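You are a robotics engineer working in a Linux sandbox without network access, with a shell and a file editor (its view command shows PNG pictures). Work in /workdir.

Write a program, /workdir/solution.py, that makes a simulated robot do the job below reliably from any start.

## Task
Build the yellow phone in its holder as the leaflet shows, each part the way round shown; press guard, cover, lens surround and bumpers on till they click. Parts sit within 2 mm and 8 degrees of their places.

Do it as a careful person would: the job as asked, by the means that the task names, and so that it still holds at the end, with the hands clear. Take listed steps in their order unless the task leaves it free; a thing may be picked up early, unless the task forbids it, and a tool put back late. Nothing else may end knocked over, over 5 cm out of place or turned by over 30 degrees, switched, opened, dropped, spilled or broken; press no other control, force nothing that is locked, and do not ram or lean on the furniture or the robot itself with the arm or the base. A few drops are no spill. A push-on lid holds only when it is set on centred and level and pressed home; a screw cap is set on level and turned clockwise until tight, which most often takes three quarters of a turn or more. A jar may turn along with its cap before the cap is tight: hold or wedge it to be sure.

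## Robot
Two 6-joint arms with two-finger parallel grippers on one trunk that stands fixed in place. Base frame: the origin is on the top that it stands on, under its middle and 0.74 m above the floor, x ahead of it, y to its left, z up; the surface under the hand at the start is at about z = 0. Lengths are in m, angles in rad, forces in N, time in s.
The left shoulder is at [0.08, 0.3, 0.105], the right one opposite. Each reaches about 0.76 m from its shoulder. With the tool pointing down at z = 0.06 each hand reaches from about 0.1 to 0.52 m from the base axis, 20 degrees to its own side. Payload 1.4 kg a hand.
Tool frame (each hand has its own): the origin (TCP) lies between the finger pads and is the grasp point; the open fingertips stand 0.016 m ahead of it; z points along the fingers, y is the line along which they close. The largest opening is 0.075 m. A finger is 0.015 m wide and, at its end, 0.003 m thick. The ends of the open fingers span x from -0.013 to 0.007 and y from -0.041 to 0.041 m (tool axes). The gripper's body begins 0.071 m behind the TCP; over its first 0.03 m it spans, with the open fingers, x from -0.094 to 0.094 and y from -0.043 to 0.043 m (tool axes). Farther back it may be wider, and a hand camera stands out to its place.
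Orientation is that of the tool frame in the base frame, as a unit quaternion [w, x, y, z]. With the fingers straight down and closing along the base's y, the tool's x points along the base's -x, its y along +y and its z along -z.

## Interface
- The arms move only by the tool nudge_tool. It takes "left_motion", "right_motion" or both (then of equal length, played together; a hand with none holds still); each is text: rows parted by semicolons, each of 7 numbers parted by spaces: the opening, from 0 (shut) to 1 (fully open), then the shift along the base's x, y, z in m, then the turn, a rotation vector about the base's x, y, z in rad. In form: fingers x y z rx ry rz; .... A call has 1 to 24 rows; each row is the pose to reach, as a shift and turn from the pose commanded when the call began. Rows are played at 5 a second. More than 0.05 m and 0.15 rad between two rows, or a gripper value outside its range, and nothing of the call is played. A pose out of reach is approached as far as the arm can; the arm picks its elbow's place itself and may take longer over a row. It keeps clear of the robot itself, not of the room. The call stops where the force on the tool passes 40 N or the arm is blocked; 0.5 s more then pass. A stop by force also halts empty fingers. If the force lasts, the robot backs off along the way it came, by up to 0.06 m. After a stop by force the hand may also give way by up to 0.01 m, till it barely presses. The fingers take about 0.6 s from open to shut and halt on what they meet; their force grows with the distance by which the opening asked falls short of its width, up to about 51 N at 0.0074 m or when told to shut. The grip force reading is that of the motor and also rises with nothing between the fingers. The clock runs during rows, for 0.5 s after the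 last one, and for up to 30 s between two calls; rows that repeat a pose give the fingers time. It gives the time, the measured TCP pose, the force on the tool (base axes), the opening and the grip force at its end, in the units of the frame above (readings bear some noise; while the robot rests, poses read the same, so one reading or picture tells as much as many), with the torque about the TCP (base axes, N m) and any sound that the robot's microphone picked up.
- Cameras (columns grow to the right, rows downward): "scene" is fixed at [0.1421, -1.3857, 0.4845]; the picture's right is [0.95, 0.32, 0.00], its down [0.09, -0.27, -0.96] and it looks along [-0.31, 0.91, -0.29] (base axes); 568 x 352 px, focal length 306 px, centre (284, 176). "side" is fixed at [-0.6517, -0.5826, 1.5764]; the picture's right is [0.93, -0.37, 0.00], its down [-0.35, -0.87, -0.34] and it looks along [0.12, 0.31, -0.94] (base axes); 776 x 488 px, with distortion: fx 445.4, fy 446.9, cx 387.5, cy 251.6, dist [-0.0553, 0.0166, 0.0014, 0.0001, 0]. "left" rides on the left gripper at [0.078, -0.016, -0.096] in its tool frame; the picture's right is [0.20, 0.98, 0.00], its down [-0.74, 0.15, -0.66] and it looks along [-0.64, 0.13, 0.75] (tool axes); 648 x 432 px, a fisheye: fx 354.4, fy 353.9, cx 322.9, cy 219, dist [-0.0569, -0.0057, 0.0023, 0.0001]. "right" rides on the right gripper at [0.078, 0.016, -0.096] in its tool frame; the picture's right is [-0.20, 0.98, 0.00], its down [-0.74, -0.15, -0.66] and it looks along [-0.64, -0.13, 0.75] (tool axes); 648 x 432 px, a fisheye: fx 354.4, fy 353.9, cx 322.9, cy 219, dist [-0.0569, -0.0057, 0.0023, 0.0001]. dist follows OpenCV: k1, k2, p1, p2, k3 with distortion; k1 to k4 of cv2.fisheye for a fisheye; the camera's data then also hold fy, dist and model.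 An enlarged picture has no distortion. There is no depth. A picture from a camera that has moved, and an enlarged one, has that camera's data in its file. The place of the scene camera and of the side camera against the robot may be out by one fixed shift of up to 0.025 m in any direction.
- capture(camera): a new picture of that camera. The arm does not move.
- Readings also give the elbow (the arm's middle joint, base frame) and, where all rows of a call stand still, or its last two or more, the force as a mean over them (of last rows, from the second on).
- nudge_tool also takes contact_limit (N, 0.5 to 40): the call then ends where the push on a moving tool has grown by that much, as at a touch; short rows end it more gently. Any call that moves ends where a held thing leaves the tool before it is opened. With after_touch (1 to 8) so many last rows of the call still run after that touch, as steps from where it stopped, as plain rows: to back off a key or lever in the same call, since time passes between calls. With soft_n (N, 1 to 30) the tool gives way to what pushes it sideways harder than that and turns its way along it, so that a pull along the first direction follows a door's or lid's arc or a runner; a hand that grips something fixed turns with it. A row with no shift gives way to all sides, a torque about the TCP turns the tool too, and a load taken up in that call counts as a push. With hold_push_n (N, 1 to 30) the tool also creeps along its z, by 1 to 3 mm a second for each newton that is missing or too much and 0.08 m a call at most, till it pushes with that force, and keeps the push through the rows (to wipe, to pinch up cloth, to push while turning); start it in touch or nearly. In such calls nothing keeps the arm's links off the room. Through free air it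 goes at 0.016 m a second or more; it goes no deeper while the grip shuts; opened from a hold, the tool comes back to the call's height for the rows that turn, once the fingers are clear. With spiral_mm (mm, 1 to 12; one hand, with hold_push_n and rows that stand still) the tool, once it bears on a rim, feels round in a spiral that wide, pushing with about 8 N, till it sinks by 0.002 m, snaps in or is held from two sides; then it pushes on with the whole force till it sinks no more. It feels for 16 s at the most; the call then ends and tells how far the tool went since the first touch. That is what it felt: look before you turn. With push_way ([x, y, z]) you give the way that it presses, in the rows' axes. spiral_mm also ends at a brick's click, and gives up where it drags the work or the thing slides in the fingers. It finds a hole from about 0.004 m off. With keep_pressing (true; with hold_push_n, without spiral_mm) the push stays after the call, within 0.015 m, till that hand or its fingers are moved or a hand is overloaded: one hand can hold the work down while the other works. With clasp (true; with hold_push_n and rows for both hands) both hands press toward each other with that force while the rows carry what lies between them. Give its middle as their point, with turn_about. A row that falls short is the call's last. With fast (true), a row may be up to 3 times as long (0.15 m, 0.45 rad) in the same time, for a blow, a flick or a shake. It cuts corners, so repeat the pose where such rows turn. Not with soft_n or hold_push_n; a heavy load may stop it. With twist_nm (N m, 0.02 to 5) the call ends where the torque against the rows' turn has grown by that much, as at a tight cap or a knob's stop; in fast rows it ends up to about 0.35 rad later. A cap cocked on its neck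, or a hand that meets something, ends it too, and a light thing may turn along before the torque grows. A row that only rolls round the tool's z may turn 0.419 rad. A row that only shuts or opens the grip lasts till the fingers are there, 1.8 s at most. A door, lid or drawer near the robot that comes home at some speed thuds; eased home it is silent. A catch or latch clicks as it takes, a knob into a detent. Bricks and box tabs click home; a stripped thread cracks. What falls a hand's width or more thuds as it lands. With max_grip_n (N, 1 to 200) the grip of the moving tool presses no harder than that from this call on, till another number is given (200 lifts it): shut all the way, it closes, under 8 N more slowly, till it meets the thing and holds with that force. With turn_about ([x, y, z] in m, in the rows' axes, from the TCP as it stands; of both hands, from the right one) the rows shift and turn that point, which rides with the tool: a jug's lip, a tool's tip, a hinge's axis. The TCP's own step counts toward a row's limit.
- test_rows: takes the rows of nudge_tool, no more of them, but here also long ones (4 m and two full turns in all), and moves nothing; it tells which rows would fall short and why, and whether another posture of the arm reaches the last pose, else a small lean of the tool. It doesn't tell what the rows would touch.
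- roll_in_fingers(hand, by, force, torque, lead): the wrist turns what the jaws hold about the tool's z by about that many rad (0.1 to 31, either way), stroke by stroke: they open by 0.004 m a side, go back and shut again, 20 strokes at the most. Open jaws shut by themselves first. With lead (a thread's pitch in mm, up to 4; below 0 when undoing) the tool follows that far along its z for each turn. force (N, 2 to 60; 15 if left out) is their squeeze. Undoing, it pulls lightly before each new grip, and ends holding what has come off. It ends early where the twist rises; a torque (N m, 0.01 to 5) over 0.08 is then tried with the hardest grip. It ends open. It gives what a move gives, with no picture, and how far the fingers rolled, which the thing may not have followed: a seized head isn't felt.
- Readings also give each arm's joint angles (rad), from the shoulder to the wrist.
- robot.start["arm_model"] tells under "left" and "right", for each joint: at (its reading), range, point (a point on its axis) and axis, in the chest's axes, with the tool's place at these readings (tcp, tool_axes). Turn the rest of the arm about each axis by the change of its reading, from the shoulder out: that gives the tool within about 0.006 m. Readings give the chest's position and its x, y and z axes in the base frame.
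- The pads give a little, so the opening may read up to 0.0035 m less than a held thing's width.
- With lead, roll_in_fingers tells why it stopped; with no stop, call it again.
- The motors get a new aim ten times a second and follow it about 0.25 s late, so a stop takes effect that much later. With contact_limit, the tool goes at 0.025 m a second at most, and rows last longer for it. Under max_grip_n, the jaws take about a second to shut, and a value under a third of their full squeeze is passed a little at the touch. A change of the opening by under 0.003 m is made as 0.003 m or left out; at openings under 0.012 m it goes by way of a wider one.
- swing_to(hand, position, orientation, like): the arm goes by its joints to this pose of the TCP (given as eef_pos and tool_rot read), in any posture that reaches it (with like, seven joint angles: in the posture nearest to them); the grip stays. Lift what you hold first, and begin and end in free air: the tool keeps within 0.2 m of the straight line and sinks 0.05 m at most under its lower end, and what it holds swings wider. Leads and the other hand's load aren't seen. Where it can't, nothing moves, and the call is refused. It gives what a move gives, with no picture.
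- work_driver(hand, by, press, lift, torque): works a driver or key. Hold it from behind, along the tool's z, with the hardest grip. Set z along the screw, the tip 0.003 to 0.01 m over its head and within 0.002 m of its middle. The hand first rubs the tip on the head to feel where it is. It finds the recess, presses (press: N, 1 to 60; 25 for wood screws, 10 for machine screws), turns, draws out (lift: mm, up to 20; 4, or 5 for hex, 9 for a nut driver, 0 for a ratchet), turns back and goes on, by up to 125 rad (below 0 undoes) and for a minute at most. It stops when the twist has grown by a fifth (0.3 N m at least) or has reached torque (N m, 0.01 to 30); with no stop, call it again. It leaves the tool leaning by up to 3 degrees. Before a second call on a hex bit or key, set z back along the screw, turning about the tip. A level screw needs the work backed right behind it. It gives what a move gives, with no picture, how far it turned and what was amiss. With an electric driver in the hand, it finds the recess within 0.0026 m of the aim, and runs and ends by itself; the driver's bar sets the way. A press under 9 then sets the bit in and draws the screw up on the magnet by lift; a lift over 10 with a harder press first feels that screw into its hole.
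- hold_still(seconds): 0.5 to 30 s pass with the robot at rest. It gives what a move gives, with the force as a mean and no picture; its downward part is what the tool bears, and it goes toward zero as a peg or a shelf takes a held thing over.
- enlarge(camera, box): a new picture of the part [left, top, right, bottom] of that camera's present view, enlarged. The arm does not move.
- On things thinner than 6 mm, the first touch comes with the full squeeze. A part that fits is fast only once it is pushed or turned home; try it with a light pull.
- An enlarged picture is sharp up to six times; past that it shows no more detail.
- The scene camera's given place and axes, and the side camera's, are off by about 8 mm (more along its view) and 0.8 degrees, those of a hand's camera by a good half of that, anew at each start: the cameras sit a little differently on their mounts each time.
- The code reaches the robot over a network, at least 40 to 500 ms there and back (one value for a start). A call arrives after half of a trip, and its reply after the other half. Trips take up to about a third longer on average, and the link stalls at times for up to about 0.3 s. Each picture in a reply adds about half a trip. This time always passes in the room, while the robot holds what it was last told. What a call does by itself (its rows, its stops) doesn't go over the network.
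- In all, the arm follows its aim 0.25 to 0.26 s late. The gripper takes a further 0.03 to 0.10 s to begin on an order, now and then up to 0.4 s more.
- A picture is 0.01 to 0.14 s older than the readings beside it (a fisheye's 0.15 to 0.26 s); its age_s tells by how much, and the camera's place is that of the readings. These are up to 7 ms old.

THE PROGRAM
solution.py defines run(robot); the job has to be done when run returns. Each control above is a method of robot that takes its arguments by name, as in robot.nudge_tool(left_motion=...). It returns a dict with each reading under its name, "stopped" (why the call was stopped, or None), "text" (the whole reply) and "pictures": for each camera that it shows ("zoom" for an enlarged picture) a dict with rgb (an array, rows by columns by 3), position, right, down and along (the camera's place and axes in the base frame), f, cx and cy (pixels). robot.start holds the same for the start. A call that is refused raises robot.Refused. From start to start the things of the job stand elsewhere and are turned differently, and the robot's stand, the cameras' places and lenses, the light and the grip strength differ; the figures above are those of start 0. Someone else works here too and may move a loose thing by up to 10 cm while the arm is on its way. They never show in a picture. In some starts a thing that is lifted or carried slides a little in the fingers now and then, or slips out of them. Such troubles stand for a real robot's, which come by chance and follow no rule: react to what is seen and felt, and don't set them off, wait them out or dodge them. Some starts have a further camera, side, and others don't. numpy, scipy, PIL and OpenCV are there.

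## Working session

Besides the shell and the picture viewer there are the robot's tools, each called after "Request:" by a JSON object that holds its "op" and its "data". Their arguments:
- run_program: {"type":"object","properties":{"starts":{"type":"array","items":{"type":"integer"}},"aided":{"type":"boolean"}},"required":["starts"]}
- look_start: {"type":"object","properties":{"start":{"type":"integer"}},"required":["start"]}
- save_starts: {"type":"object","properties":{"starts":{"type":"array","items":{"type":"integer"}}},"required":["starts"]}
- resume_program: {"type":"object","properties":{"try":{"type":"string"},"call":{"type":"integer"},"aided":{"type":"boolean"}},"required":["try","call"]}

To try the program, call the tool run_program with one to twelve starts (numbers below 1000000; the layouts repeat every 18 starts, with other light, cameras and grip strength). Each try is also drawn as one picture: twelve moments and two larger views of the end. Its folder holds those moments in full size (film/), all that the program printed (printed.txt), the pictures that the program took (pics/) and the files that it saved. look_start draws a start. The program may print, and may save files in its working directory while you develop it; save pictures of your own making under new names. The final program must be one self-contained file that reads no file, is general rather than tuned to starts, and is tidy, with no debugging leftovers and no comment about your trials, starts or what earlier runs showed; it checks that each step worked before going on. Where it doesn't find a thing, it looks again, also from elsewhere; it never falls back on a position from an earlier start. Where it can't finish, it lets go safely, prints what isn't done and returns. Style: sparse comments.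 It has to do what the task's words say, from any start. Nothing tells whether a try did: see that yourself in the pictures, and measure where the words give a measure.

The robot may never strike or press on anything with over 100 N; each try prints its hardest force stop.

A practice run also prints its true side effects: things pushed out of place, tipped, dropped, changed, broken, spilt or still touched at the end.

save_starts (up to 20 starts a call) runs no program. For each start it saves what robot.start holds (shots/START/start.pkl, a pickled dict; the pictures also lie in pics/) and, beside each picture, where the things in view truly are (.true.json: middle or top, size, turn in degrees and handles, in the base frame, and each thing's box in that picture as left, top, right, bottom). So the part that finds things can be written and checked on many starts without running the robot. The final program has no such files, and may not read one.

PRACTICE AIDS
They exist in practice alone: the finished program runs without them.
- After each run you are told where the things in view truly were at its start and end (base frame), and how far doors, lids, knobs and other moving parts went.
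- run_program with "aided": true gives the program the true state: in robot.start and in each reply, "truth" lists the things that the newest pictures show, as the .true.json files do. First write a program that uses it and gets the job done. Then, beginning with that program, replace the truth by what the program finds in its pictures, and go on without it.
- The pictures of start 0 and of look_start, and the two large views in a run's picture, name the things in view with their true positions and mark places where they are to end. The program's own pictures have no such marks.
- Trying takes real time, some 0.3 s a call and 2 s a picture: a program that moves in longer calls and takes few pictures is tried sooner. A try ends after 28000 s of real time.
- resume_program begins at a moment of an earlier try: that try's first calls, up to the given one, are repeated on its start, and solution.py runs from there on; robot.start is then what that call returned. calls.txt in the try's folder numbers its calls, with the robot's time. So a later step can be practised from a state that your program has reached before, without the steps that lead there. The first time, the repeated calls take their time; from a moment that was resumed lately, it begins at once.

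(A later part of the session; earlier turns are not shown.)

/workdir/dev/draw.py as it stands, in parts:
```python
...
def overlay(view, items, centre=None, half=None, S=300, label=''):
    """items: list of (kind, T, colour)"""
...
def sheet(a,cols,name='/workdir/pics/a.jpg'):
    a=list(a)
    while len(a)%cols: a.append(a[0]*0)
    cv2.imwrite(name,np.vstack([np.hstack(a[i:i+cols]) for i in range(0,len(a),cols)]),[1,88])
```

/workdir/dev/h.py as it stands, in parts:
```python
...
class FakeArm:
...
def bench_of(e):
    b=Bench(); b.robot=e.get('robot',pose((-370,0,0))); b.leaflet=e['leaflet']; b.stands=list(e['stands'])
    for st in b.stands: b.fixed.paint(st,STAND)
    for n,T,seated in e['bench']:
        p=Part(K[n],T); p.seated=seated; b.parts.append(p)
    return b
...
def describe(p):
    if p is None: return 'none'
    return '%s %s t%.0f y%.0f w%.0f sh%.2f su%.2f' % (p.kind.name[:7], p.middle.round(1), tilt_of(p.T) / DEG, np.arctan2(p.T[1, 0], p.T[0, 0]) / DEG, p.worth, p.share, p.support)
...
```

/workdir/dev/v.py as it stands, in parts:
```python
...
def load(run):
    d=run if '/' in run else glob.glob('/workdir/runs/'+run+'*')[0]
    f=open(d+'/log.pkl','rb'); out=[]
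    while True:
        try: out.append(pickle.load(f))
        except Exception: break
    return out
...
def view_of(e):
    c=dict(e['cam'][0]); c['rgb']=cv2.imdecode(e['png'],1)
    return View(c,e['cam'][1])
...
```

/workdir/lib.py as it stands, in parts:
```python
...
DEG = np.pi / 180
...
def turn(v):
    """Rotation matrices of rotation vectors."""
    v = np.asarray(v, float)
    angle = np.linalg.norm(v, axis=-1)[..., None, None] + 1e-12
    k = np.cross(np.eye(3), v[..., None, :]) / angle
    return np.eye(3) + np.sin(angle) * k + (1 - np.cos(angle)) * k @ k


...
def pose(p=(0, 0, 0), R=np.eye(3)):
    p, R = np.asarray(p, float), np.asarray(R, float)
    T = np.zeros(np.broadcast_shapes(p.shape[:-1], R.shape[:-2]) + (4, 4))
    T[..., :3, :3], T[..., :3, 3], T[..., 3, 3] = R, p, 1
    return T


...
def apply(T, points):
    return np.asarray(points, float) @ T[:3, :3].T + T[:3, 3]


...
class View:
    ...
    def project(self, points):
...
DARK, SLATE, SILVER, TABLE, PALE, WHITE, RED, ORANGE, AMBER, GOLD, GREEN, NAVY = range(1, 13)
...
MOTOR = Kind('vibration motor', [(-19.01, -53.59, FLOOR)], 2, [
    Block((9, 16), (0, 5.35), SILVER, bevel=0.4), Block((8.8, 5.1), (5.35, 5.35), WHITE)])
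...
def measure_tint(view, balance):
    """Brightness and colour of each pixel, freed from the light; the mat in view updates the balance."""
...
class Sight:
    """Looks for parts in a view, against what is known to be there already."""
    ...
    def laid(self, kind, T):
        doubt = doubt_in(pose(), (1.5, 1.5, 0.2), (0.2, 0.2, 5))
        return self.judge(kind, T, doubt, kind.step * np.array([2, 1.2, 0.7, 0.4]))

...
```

View /workdir/pics/a.jpg

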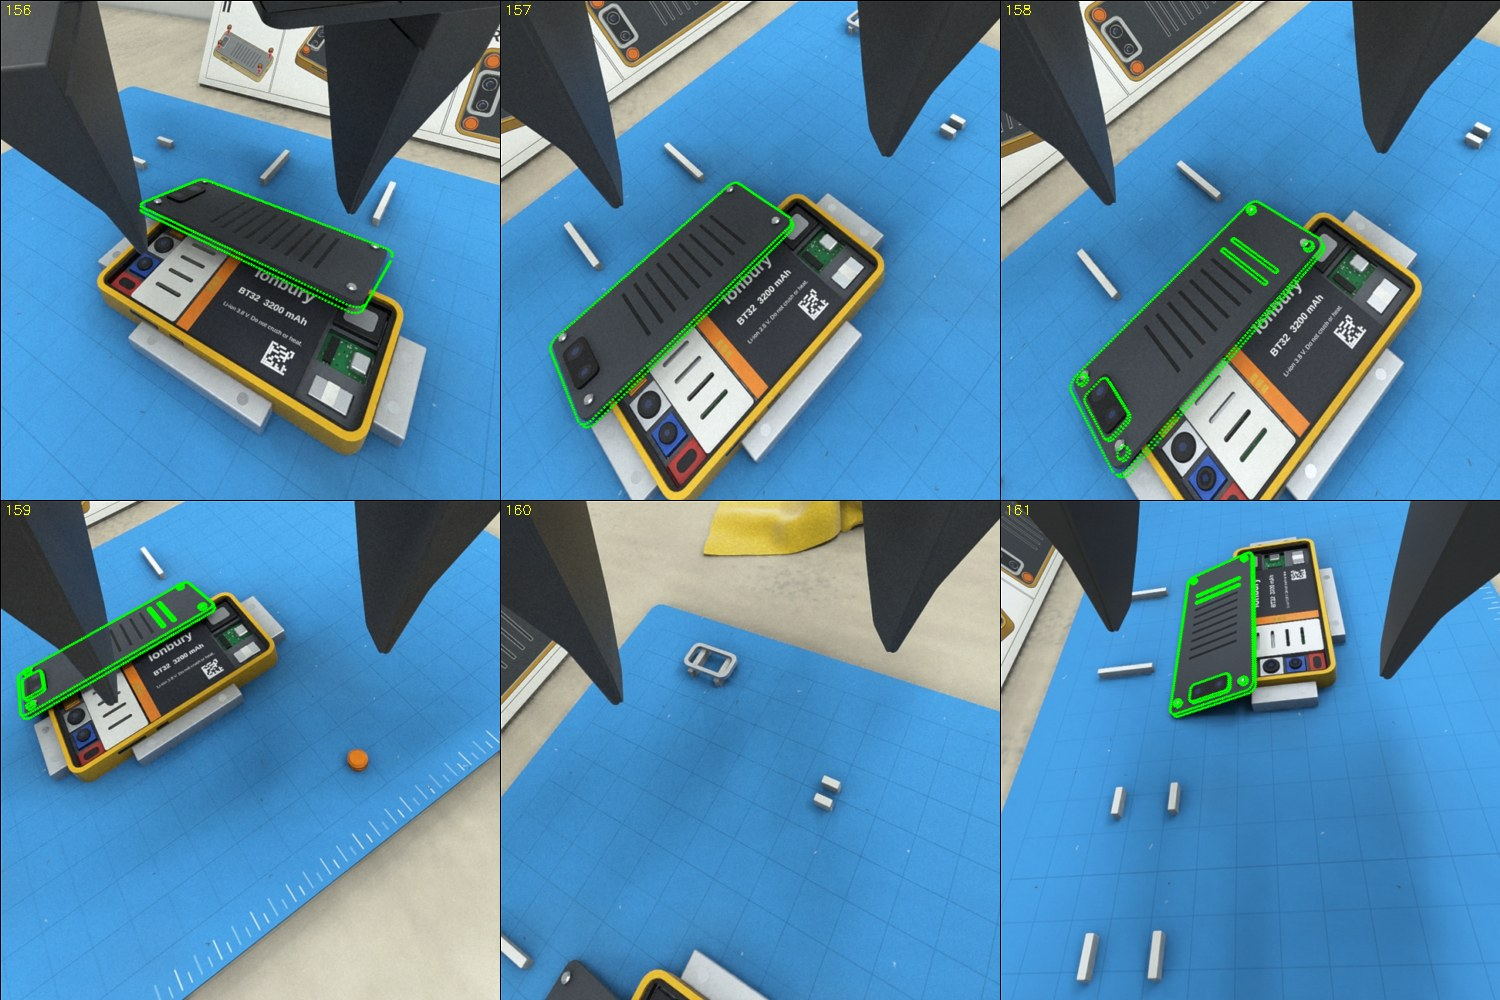

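```bash
cd /workdir && cat > /tmp/t3.py <<'E'
import sys; sys.path[:0]=['/workdir','/workdir/dev']
from h import *
L=load('033_start125'); ims=[]
for i in (110,237,238):
    e=L[i]; s=Sight(view_of(e),FakeArm(e),bench_of(e)); T=pose((-181.8,141.4,0),turn(Z*125*DEG))
    p=s.laid(MOTOR,T); print(i,describe(p),e['balance'])
    tint=measure_tint(s.view,[e['balance']]*3)
    for nm,loc in (('top',(0,5.5,5.35)),('top',(0,-5.5,5.35)),('stripe',(0,0,5.35)),('side',(4.5,0,2.5)),('side',(-4.5,0,2.5)),('table',(15,0,0))):
        u,v=s.view.project(apply(p.T,loc)).astype(int); print('  ',nm,s.view.rgb[v,u],tint[v,u],'dens',s.density[0,[SILVER,TABLE,PALE,WHITE],v,u].astype(float),'ev',s.evidence[0,[SILVER,WHITE],v,u].astype(float),s.evidence[1,SILVER,v,u])
    ims.append(overlay(s.view,[(p.kind,p.T,(0,255,0))],p.middle,16,450,str(i)))
sheet(ims,3)
E
python3 /tmp/t3.py
```

```text
110 vibrati [-181.5  141.5    2.7] t0 y124 w14 sh0.08 su0.53 [0.42 0.99 1.53]
   top [254 254 255] [ 0.5   0.06 -0.07] dens [3.74 5.73 2.1  4.74] ev [-0.66 -0.33] -0.15
   top [237 250 255] [ 0.53  0.01 -0.06] dens [5.86 4.86 2.82 6.86] ev [0.33 0.67] 0.332
   stripe [238 248 254] [ 0.5   0.02 -0.05] dens [5.77 4.93 3.05 6.77] ev [0.28 0.61] 0.28
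   side [131 135 132] [-0.11  0.03 -0.08] dens [3.62 6.73 4.62 2.4 ] ev [-1. -1.] -0.15
   side [235 245 251] [ 0.5   0.02 -0.06] dens [5.52 5.22 2.91 6.52] ev [0.1  0.43] 0.09766
   table [180 184 179] [ 0.16  0.04 -0.1 ] dens [2.93 7.42 3.8  3.67] ev [-1. -1.] -0.15
237 vibrati [-181.7  141.3    2.7] t0 y127 w191 sh0.56 su0.62 [0.43 0.99 1.53]
   top [164 179 200] [ 0.23 -0.03  0.03] dens [7.21 0.68 6.5  6.34] ev [1. 1.] 1.0
   top [149 162 181] [ 0.2  -0.03  0.03] dens [7.22 0.77 6.81 6.15] ev [1. 1.] 1.0
   stripe [232 241 242] [ 0.52  0.02 -0.06] dens [5.25 5.43 2.58 6.25] ev [-0.06  0.27] -0.0612
   side [243 249 251] [ 0.45  0.03 -0.06] dens [5.13 5.61 3.11 6.13] ev [-0.16  0.18] -0.15
   side [120 123 122] [-0.11  0.03 -0.08] dens [3.81 6.55 4.81 2.54] ev [-0.91 -1.  ] -0.15
   table [173 176 170] [ 0.19  0.04 -0.1 ] dens [2.8  7.55 3.56 3.66] ev [-1. -1.] -0.15
238 vibrati [-182.1  141.3    2.7] t0 y128 w30 sh0.06 su0.59 [0.43 0.99 1.53]
   top [255 255 255] [ 0.48  0.06 -0.07] dens [3.95 5.76 2.35 4.95] ev [-0.6  -0.27] -0.15
   top [255 255 255] [ 0.53  0.06 -0.07] dens [3.91 5.68 1.98 4.91] ev [-0.59 -0.26] -0.15
   stripe [225 238 247] [ 0.44  0.   -0.04] dens [6.55 4.09 4.02 7.55] ev [0.82 1.  ] 0.819
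   side [126 130 131] [-0.2   0.02 -0.06] dens [4.24 5.41 5.24 2.24] ev [-0.39 -1.  ] -0.15
   side [228 241 249] [ 0.39  0.01 -0.04] dens [6.37 4.28 4.46 7.37] ev [0.7 1. ] 0.697
   table [181 184 181] [ 0.15  0.04 -0.09] dens [3.28 7.18 4.21 3.96] ev [-1. -1.] -0.15
```

View /workdir/pics/a.jpg

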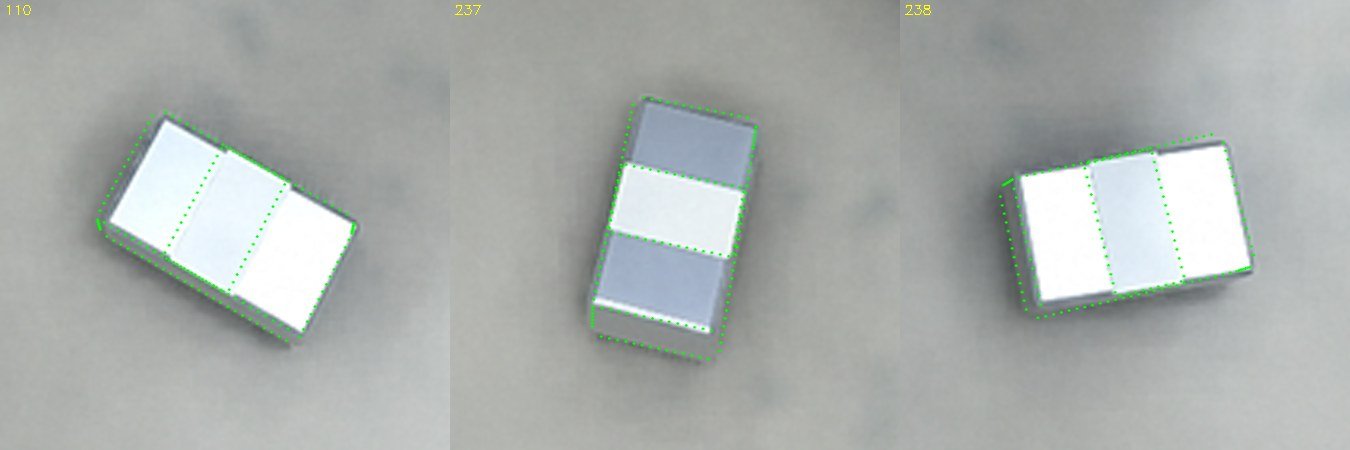

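```bash
cd /workdir && ls && wc -l src/* && cat build.sh && cat src/a_geometry.py src/b_shapes.py src/c_view.py
```

```text
__pycache__
build.sh
dev
lib.py
pics
runs
shots
solution.py
src
start0
truth_all.txt
   113 src/a_geometry.py
   142 src/b_shapes.py
   117 src/c_view.py
   102 src/d_rig.py
   326 src/e_arm.py
    78 src/f_locate.py
    80 src/g_parts.py
   148 src/h_bench.py
   359 src/i_sight.py
   248 src/j_plan.py
   477 src/k_work.py
  2190 total
#!/bin/bash
# ./build.sh                -> final solution.py (lines tagged #DBG removed)
# ./build.sh dev/common.py  -> solution.py with tracing
cd /workdir; cat src/*.py | grep -v '#DBG' > lib.py
if [ $# -eq 0 ]; then cp lib.py solution.py; else cat src/*.py "$@" > solution.py; fi
python3 -m py_compile solution.py && wc -l solution.py
"""Builds the yellow phone. Lengths are in mm and poses are 4 x 4 matrices.

Work axes: the origin lies on the table under the phone's middle, y points to its camera end.
Tool axes: the robot's, with the origin moved to the very end of the fingers.
"""
from functools import lru_cache, partial
from itertools import product

import cv2
import numpy as np
from scipy.optimize import least_squares
from scipy.spatial import ConvexHull
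from scipy.spatial.transform import Rotation

X, Y, Z = np.eye(3)
DOWN = np.diag([-1.0, 1.0, -1.0])
DEG = np.pi / 180


class Trouble(Exception):
    """A step did not work out."""


class Slipped(Trouble):
    """What was held has left the fingers."""


def turn(v):
    """Rotation matrices of rotation vectors."""
    v = np.asarray(v, float)
    angle = np.linalg.norm(v, axis=-1)[..., None, None] + 1e-12
    k = np.cross(np.eye(3), v[..., None, :]) / angle
    return np.eye(3) + np.sin(angle) * k + (1 - np.cos(angle)) * k @ k


def rotvec(R):
    return Rotation.from_matrix(R.reshape(-1, 3, 3)).as_rotvec().reshape(R.shape[:-1])


def pose(p=(0, 0, 0), R=np.eye(3)):
    p, R = np.asarray(p, float), np.asarray(R, float)
    T = np.zeros(np.broadcast_shapes(p.shape[:-1], R.shape[:-2]) + (4, 4))
    T[..., :3, :3], T[..., :3, 3], T[..., 3, 3] = R, p, 1
    return T


inv = np.linalg.inv


def apply(T, points):
    return np.asarray(points, float) @ T[:3, :3].T + T[:3, 3]


def shifted(T, shift=(0, 0, 0), spin=(0, 0, 0)):
    """T shifted, and turned about its own origin, in the outer axes."""
    return pose(T[..., :3, 3] + shift, turn(spin) @ T[..., :3, :3])


def gap(A, B):
    """The shift and the turn that lead from B to A."""
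    return np.concatenate([A[..., :3, 3] - B[..., :3, 3],
                           rotvec(A[..., :3, :3] @ np.swapaxes(B[..., :3, :3], -1, -2))], -1)


def norm(v):
    return np.linalg.norm(v, axis=-1)


def unit(v):
    return v / (norm(v)[..., None] + 1e-12)


def tilt_of(T):
    return np.arccos(np.clip(T[2, 2], -1, 1))


def doubt_in(T, shifts, turns):
    """A covariance from spreads (mm, degrees) along the axes of T."""
    R = np.kron(np.eye(2), T[:3, :3])
    return R * np.r_[shifts, np.array(turns) * DEG] ** 2 @ R.T


def solid(points):
    """The planes of the points' convex hull."""
    return np.unique(ConvexHull(points).equations.round(5), axis=0)


def box(x0, x1, y0, y1, z0, z1):
    return np.array([[-1, 0, 0, x0], [1, 0, 0, -x1], [0, -1, 0, y0], [0, 1, 0, -y1],
                     [0, 0, -1, z0], [0, 0, 1, -z1]], float)


def placed(solids, T):
    return [s @ inv(T) for s in solids]


def clearance(points, solids):
    """How far the points lie outside the solids; below 0 inside."""
    out = np.full(points.shape[:-1], 99.0)
    for s in solids:
        out = np.minimum(out, (points @ s[:, :3].T + s[:, 3]).max(-1))
    return out


def hidden(points, eye, solids, skin=0.0):
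    """Which points have one of the solids between them and the eye."""
    out = np.zeros(len(points), bool)
    ray = unit(eye - points)
    for s in solids:
        speed = ray @ s[:, :3].T + 1e-9
        t = -(points @ s[:, :3].T + s[:, 3] + skin) / speed
        out |= np.maximum(np.where(speed < 0, t, 0).max(1), 0) < np.where(speed > 0, t, 1e9).min(1)
    return out


class Block:
    """An upright block with rounded corners; a flat one is a mark on the block under it."""

    def __init__(self, size, z, colour, at=(0, 0), corner=0.0, bevel=0.0, hollow=False):
        self.half, self.z, self.at = np.array(size, float) / 2, z, np.array(at, float)
        self.corner, self.bevel = max(corner, bevel), bevel
        self.colour, self.hollow = colour, hollow

    def outline(self, step):
        """Points round the block, with their outward normals and the length each stands for."""
        rows = []
        core = self.half - self.corner
        for k in range(4):
            out = turn(Z * k * np.pi / 2)[:2, 0]
            along = np.array([-out[1], out[0]])
            depth, reach = abs(out) @ self.half, abs(along) @ core
            n = int(np.ceil(2 * reach / step - 1e-6))
            for t in (np.arange(n) + 0.5) / max(n, 1) * 2 - 1:
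                rows.append([*(out * depth + along * reach * t), *out, 2 * reach / n])
            n = int(np.ceil(self.corner * np.pi / 2 / min(step, 2.0))) if self.corner > 0.8 else 0
            for a in (k + (np.arange(n) + 0.5) / max(n, 1)) * np.pi / 2:
                d = np.array([np.cos(a), np.sin(a)])
                rows.append([*((out + along) * core + d * self.corner), *d, self.corner * np.pi / 2 / n])
        rows = np.array(rows)
        flat = np.zeros((len(rows), 1))
        return np.hstack([rows[:, :2] + self.at, flat]), np.hstack([rows[:, 2:4], flat]), rows[:, 4]

    def planes(self):
        a = np.arange(0, 360, 22.5 if self.corner > 2 else 45 if self.corner > 0.8 else 90) * DEG
        n = np.c_[np.cos(a), np.sin(a)]
        reach = abs(n) @ (self.half - self.corner) + self.corner + n @ self.at
        return np.vstack([np.c_[n, 0 * a, -reach], [0, 0, -1, self.z[0]], [0, 0, 1, -self.z[1]]])

    def hull(self):
        if self.corner > 0.8:
            ring = self.outline(2 * self.half.max())[0]
        else:
            ring = np.array([(*(self.at + self.half * (i, j)), 0) for i in (1, -1) for j in (1, -1)])
        return np.vstack([ring + Z * z for z in self.z])

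    def covers(self, points):
        q = np.maximum(abs(points[:, :2] - self.at) - self.half + self.corner, 0)
        return norm(q) <= self.corner + 1e-6


class Shape:
    """Edges, coloured surface points and solids of a thing made of blocks."""

    def __init__(self, blocks, step=1.0, patch=1.2, walls=None):
        self.blocks = blocks
        self.solids = walls or [b.planes() for b in blocks if b.z[1] > b.z[0] and not b.hollow]
        self.skin = 0.12 + 0.3 * max(b.bevel for b in blocks)
        self.edges = np.vstack([e for i in range(len(blocks)) for e in self.block_edges(i, step)])
        self.faces = np.vstack([f for i in range(len(blocks)) for f in self.block_faces(i, patch)])

    def block_edges(self, i, step):
        """Rows of: point, the normals of both faces, radius, kind, block."""
        b = self.blocks[i]
        P, N, _ = b.outline(step)
        N = -N if b.hollow else N
        up = np.tile(Z, (len(P), 1))

        def rows(points, n1, n2, radius, kind):
            return np.c_[points, n1, n2, np.tile([radius, kind, i], (len(points), 1))]

        if b.z[0] == b.z[1]:
            yield rows(P + Z * b.z[1], up, N, 0, FOOT)
            return
        yield rows(P - N * b.bevel + Z * (b.z[1] - b.bevel), up, N, b.bevel, RIDGE)
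        if i == 0:
            yield rows(P - N * b.bevel + Z * (b.z[0] + b.bevel), -up, N, b.bevel, RIDGE)
        else:
            yield rows(P + Z * b.z[0], N, up, 0, FOOT)
        heights = np.arange(b.z[0] + 1, b.z[1] - 0.7, step)[:, None]
        if len(heights) and not b.hollow:
            for sx, sy in ((1, 1), (1, -1), (-1, 1), (-1, -1)):
                axis = np.r_[b.at + (b.half - b.corner) * (sx, sy), 0] + heights * Z
                yield rows(axis, 0 * axis + sx * X, 0 * axis + sy * Y, b.corner, RIDGE)

    def block_faces(self, i, step):
        """Rows of: point, normal, area, colour."""
        b = self.blocks[i]
        if b.colour is None:
            yield np.zeros((0, 8))
            return

        def rows(points, normal, area):
            return np.c_[points, normal + 0 * points, area + 0 * points[:, 0], np.full(len(points), b.colour)]

        n = np.ceil(2 * b.half / step).astype(int)
        grid = (np.mgrid[:n[0], :n[1]].reshape(2, -1).T + 0.5) / n * 2 * b.half - b.half + b.at
        grid = np.c_[grid, np.zeros(len(grid))]
        grid = grid[b.covers(grid)]
        top = grid
        for later in self.blocks[i + 1:]:
            if later.hollow:
                grid = grid[~later.covers(grid)]
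            if later.z[1] >= b.z[1] >= later.z[0]:
                top = top[~later.covers(top)]
        yield rows(top + Z * b.z[1], Z, np.prod(2 * b.half / n))
        if i == 0:
            yield rows(grid + Z * b.z[0], -Z, np.prod(2 * b.half / n))
        height = b.z[1] - b.z[0]
        P, N, length = b.outline(step)
        for k in range(levels := int(np.ceil(height / step))):
            yield rows(P + Z * (b.z[0] + height * (k + 0.5) / levels), N, length * height / levels)

    def visible_edges(self, T, eye, others=()):
        """Points, tangents, a direction out of the thing, whether on its silhouette, and rows."""
        eye_here = apply(inv(T), eye)
        E = self.edges
        P, n1, n2, radius = E[:, :3], E[:, 3:6], E[:, 6:9], E[:, 9:10]
        ray = unit(eye_here - P)
        f1, f2 = (ray * n1).sum(1), (ray * n2).sum(1)
        tangent = np.cross(n1, n2)
        ridge = E[:, 10] == RIDGE
        rim = ridge & (f1 * f2 < 0)
        crease = ridge & (np.minimum(f1, f2) > 0.12) & (radius[:, 0] < 0.9)
        out = unit(np.cross(tangent, ray))
        out *= np.sign((out * np.where(rim[:, None], n1 + n2, n2 - n1 * ridge[:, None])).sum(1))[:, None]
        out[~ridge] *= np.sign((out * (n2 * (n1[:, 2:] > 0.5) + n1 * (n1[:, 2:] < 0.5))).sum(1))[~ridge, None]
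        P = P + radius * np.where(rim[:, None], out, unit(n1 + n2))
        rows = np.flatnonzero(rim | crease | (~ridge & (f1 > 0.1)))
        rows = rows[~hidden(P[rows], eye_here, self.solids, self.skin)]
        rows = rows[~hidden(apply(T, P[rows]), eye, others)]
        R = T[:3, :3].T
        return apply(T, P[rows]), tangent[rows] @ R, out[rows] @ R, rim[rows], rows

    def visible_faces(self, T, eye, others=()):
        """Points, the area that each shows, its colour and how far it faces up."""
        eye_here = apply(inv(T), eye)
        F = self.faces
        facing = (unit(eye_here - F[:, :3]) * F[:, 3:6]).sum(1)
        rows = np.flatnonzero(facing > 0.05)
        rows = rows[~hidden(F[rows, :3], eye_here, self.solids, 0.12)]
        rows = rows[~hidden(apply(T, F[rows, :3]), eye, others)]
        return apply(T, F[rows, :3]), F[rows, 6] * facing[rows], F[rows, 7].astype(int), F[rows, 3:6] @ T[2, :3]


RIDGE, FOOT = 0, 1


class View:
    """A picture with its camera's pose in the work axes."""

    def __init__(self, picture, T):
        self.rgb, self.T = picture.get('rgb'), T
        self.f = np.array([picture['f'], picture.get('fy', picture['f'])])
        self.centre = np.array([picture['cx'], picture['cy']]) - 0.5
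        self.dist = picture.get('dist')

    @property
    def eye(self):
        return self.T[:3, 3]

    def project(self, points):
        v = (points - self.eye) @ self.T[:3, :3]
        if self.dist is None:
            return v[..., :2] / np.maximum(v[..., 2:], 1e-3) * self.f + self.centre
        r = norm(v[..., :2]) + 1e-9
        a = np.arctan2(r, v[..., 2])
        a = a * np.polyval([*self.dist[::-1], 1], np.minimum(a * a, 2))
        return v[..., :2] * (a / r)[..., None] * self.f + self.centre

    def inside(self, uv, margin=2):
        return ((uv >= margin) & (uv < np.array(self.rgb.shape[1::-1]) - 1 - margin)).all(-1)

    def sees(self, points):
        return self.inside(self.project(points)) & (unit(points - self.eye) @ self.T[:3, 2] > 0.62)

    def pixels_per_mm(self, point):
        across = unit(np.cross(point - self.eye, self.T[:3, 1]))
        return norm(self.project(point + across) - self.project(point))

    def smooth(self, sigma):
        return self.blurred(min(max(round(2 * sigma) / 2, 0.7), 8))

    @lru_cache(8)
    def blurred(self, sigma):
        return cv2.GaussianBlur(self.rgb.astype(np.float32), (0, 0), sigma)

    def from_above(self, middle, size, mm):
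        """The picture laid on a level plane; gives colours, the cells' points and which are seen."""
        axes = [np.arange(-s / 2, s / 2 + 1e-6, mm) for s in size]
        points = np.stack(np.meshgrid(*axes, [0], indexing='ij'), -1)[:, :, 0] + middle
        image = self.smooth(0.4 * mm * self.f[0] / norm(middle - self.eye))
        return sample(image, self.project(points)), points, self.sees(points)


def sample(image, uv):
    """Interpolated image values at a table of pixel positions."""
    return cv2.remap(image, np.ascontiguousarray(uv, np.float32), None, cv2.INTER_LINEAR,
                     borderMode=cv2.BORDER_REPLICATE)


def yellowness(rgb):
    return (rgb[..., 0] + rgb[..., 1]) / 2 - rgb[..., 2] - 2 * np.maximum(0, rgb[..., 0] - 1.6 * rgb[..., 1])


def find_edges(view, points, tangents, outward, reach, contrast, grain=0.0):
    """For each model point the best step in the picture across its edge, within reach (mm)."""
    uv = view.project(points)
    along = unit(view.project(points + 0.1 * tangents) - uv)
    normal = along[:, ::-1] * (1, -1)
    normal *= np.sign(((view.project(points + 0.1 * outward) - uv) * normal).sum(1))[:, None]
    scale = view.pixels_per_mm(points.mean(0))
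    span = max(reach * scale, 1.5)
    step = max(0.5, span / 12, grain * scale)
    s = np.arange(-round(span / step) - 4, round(span / step) + 5) * step
    line = uv[:, None] + normal[:, None] * s[:, None]
    image = view.smooth(1.3 * step)
    stride = along[:, None] * max(1.2, (0.2 + 3 * grain) * scale)
    profile = sum(sample(image, line + k * stride) for k in (-1, 0, 1)) / 3
    strength = contrast(profile[:, :-6], profile[:, 3:-3], profile[:, 6:])
    s = s[3:-3]
    peak = np.zeros_like(strength)
    inner = strength[:, 1:-1]
    peak[:, 1:-1] = np.maximum(inner, 0) * ((inner >= strength[:, 2:]) & (inner >= strength[:, :-2]))
    best = np.clip((np.sqrt(peak) * (1 - 0.5 * (s / s[-1]) ** 2)).argmax(1), 1, len(s) - 2)
    i = np.arange(len(uv))
    a, b, c = strength[i, best - 1], strength[i, best], strength[i, best + 1]
    offset = s[best] + step * np.clip(0.5 * (a - c) / np.minimum(a - 2 * b + c, -1e-3), -0.5, 0.5)
    seen = view.inside(line[:, 0]) & view.inside(line[:, -1])
    return uv + normal * offset[:, None], normal, peak[i, best] * seen, seen, scale


class Fit:
    """A pose refined on picture edges, with its information matrix and the share of edges met."""

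    def __init__(self, view, edges, T, doubt, reaches, prior=None, grain=0.0):
        prior = T if prior is None else prior
        stiffness = np.diag(np.asarray(doubt, float) ** -2) if np.ndim(doubt) == 1 else inv(doubt)
        self.T, self.support, self.count, self.information = T, 0.0, 0, np.zeros((6, 6))
        for reach in reaches:
            points, tangents, outward, trust, contrast = edges(self.T)
            if len(points) < 8:
                break
            found, normal, strength, seen, scale = find_edges(view, points, tangents, outward, reach, contrast, grain)
            body = apply(inv(self.T), points)
            weight = trust * np.clip((strength - 5) / 20, 0, 1)
            sigma = max(reach / 4, 0.35 / scale, 0.05)
            for _ in range(4):
                points = apply(self.T, body)
                uv = view.project(points)
                miss = ((found - uv) * normal).sum(1) / scale
                slope = np.stack([((view.project(points + 0.01 * e) - uv) * normal).sum(1)
                                  for e in np.eye(3)], 1) / (0.01 * scale)
                J = np.hstack([slope, np.cross(points - self.T[:3, 3], slope)])
                w = weight / (1 + (miss / (1.5 * sigma)) ** 2) ** 2 / (3 * sigma) ** 2
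                self.information = J.T * w @ J
                move = np.linalg.solve(self.information + stiffness,
                                       J.T @ (w * miss) + stiffness @ gap(prior, self.T))
                self.T = shifted(self.T, move[:3], move[3:])
            met = (strength > 9) & (abs(miss) < max(0.2, 0.8 / scale))
            self.count = int(met.sum())
            self.support = (trust * met).sum() / max((trust * seen).sum(), 1)
        self.covariance = inv(self.information + stiffness)
```

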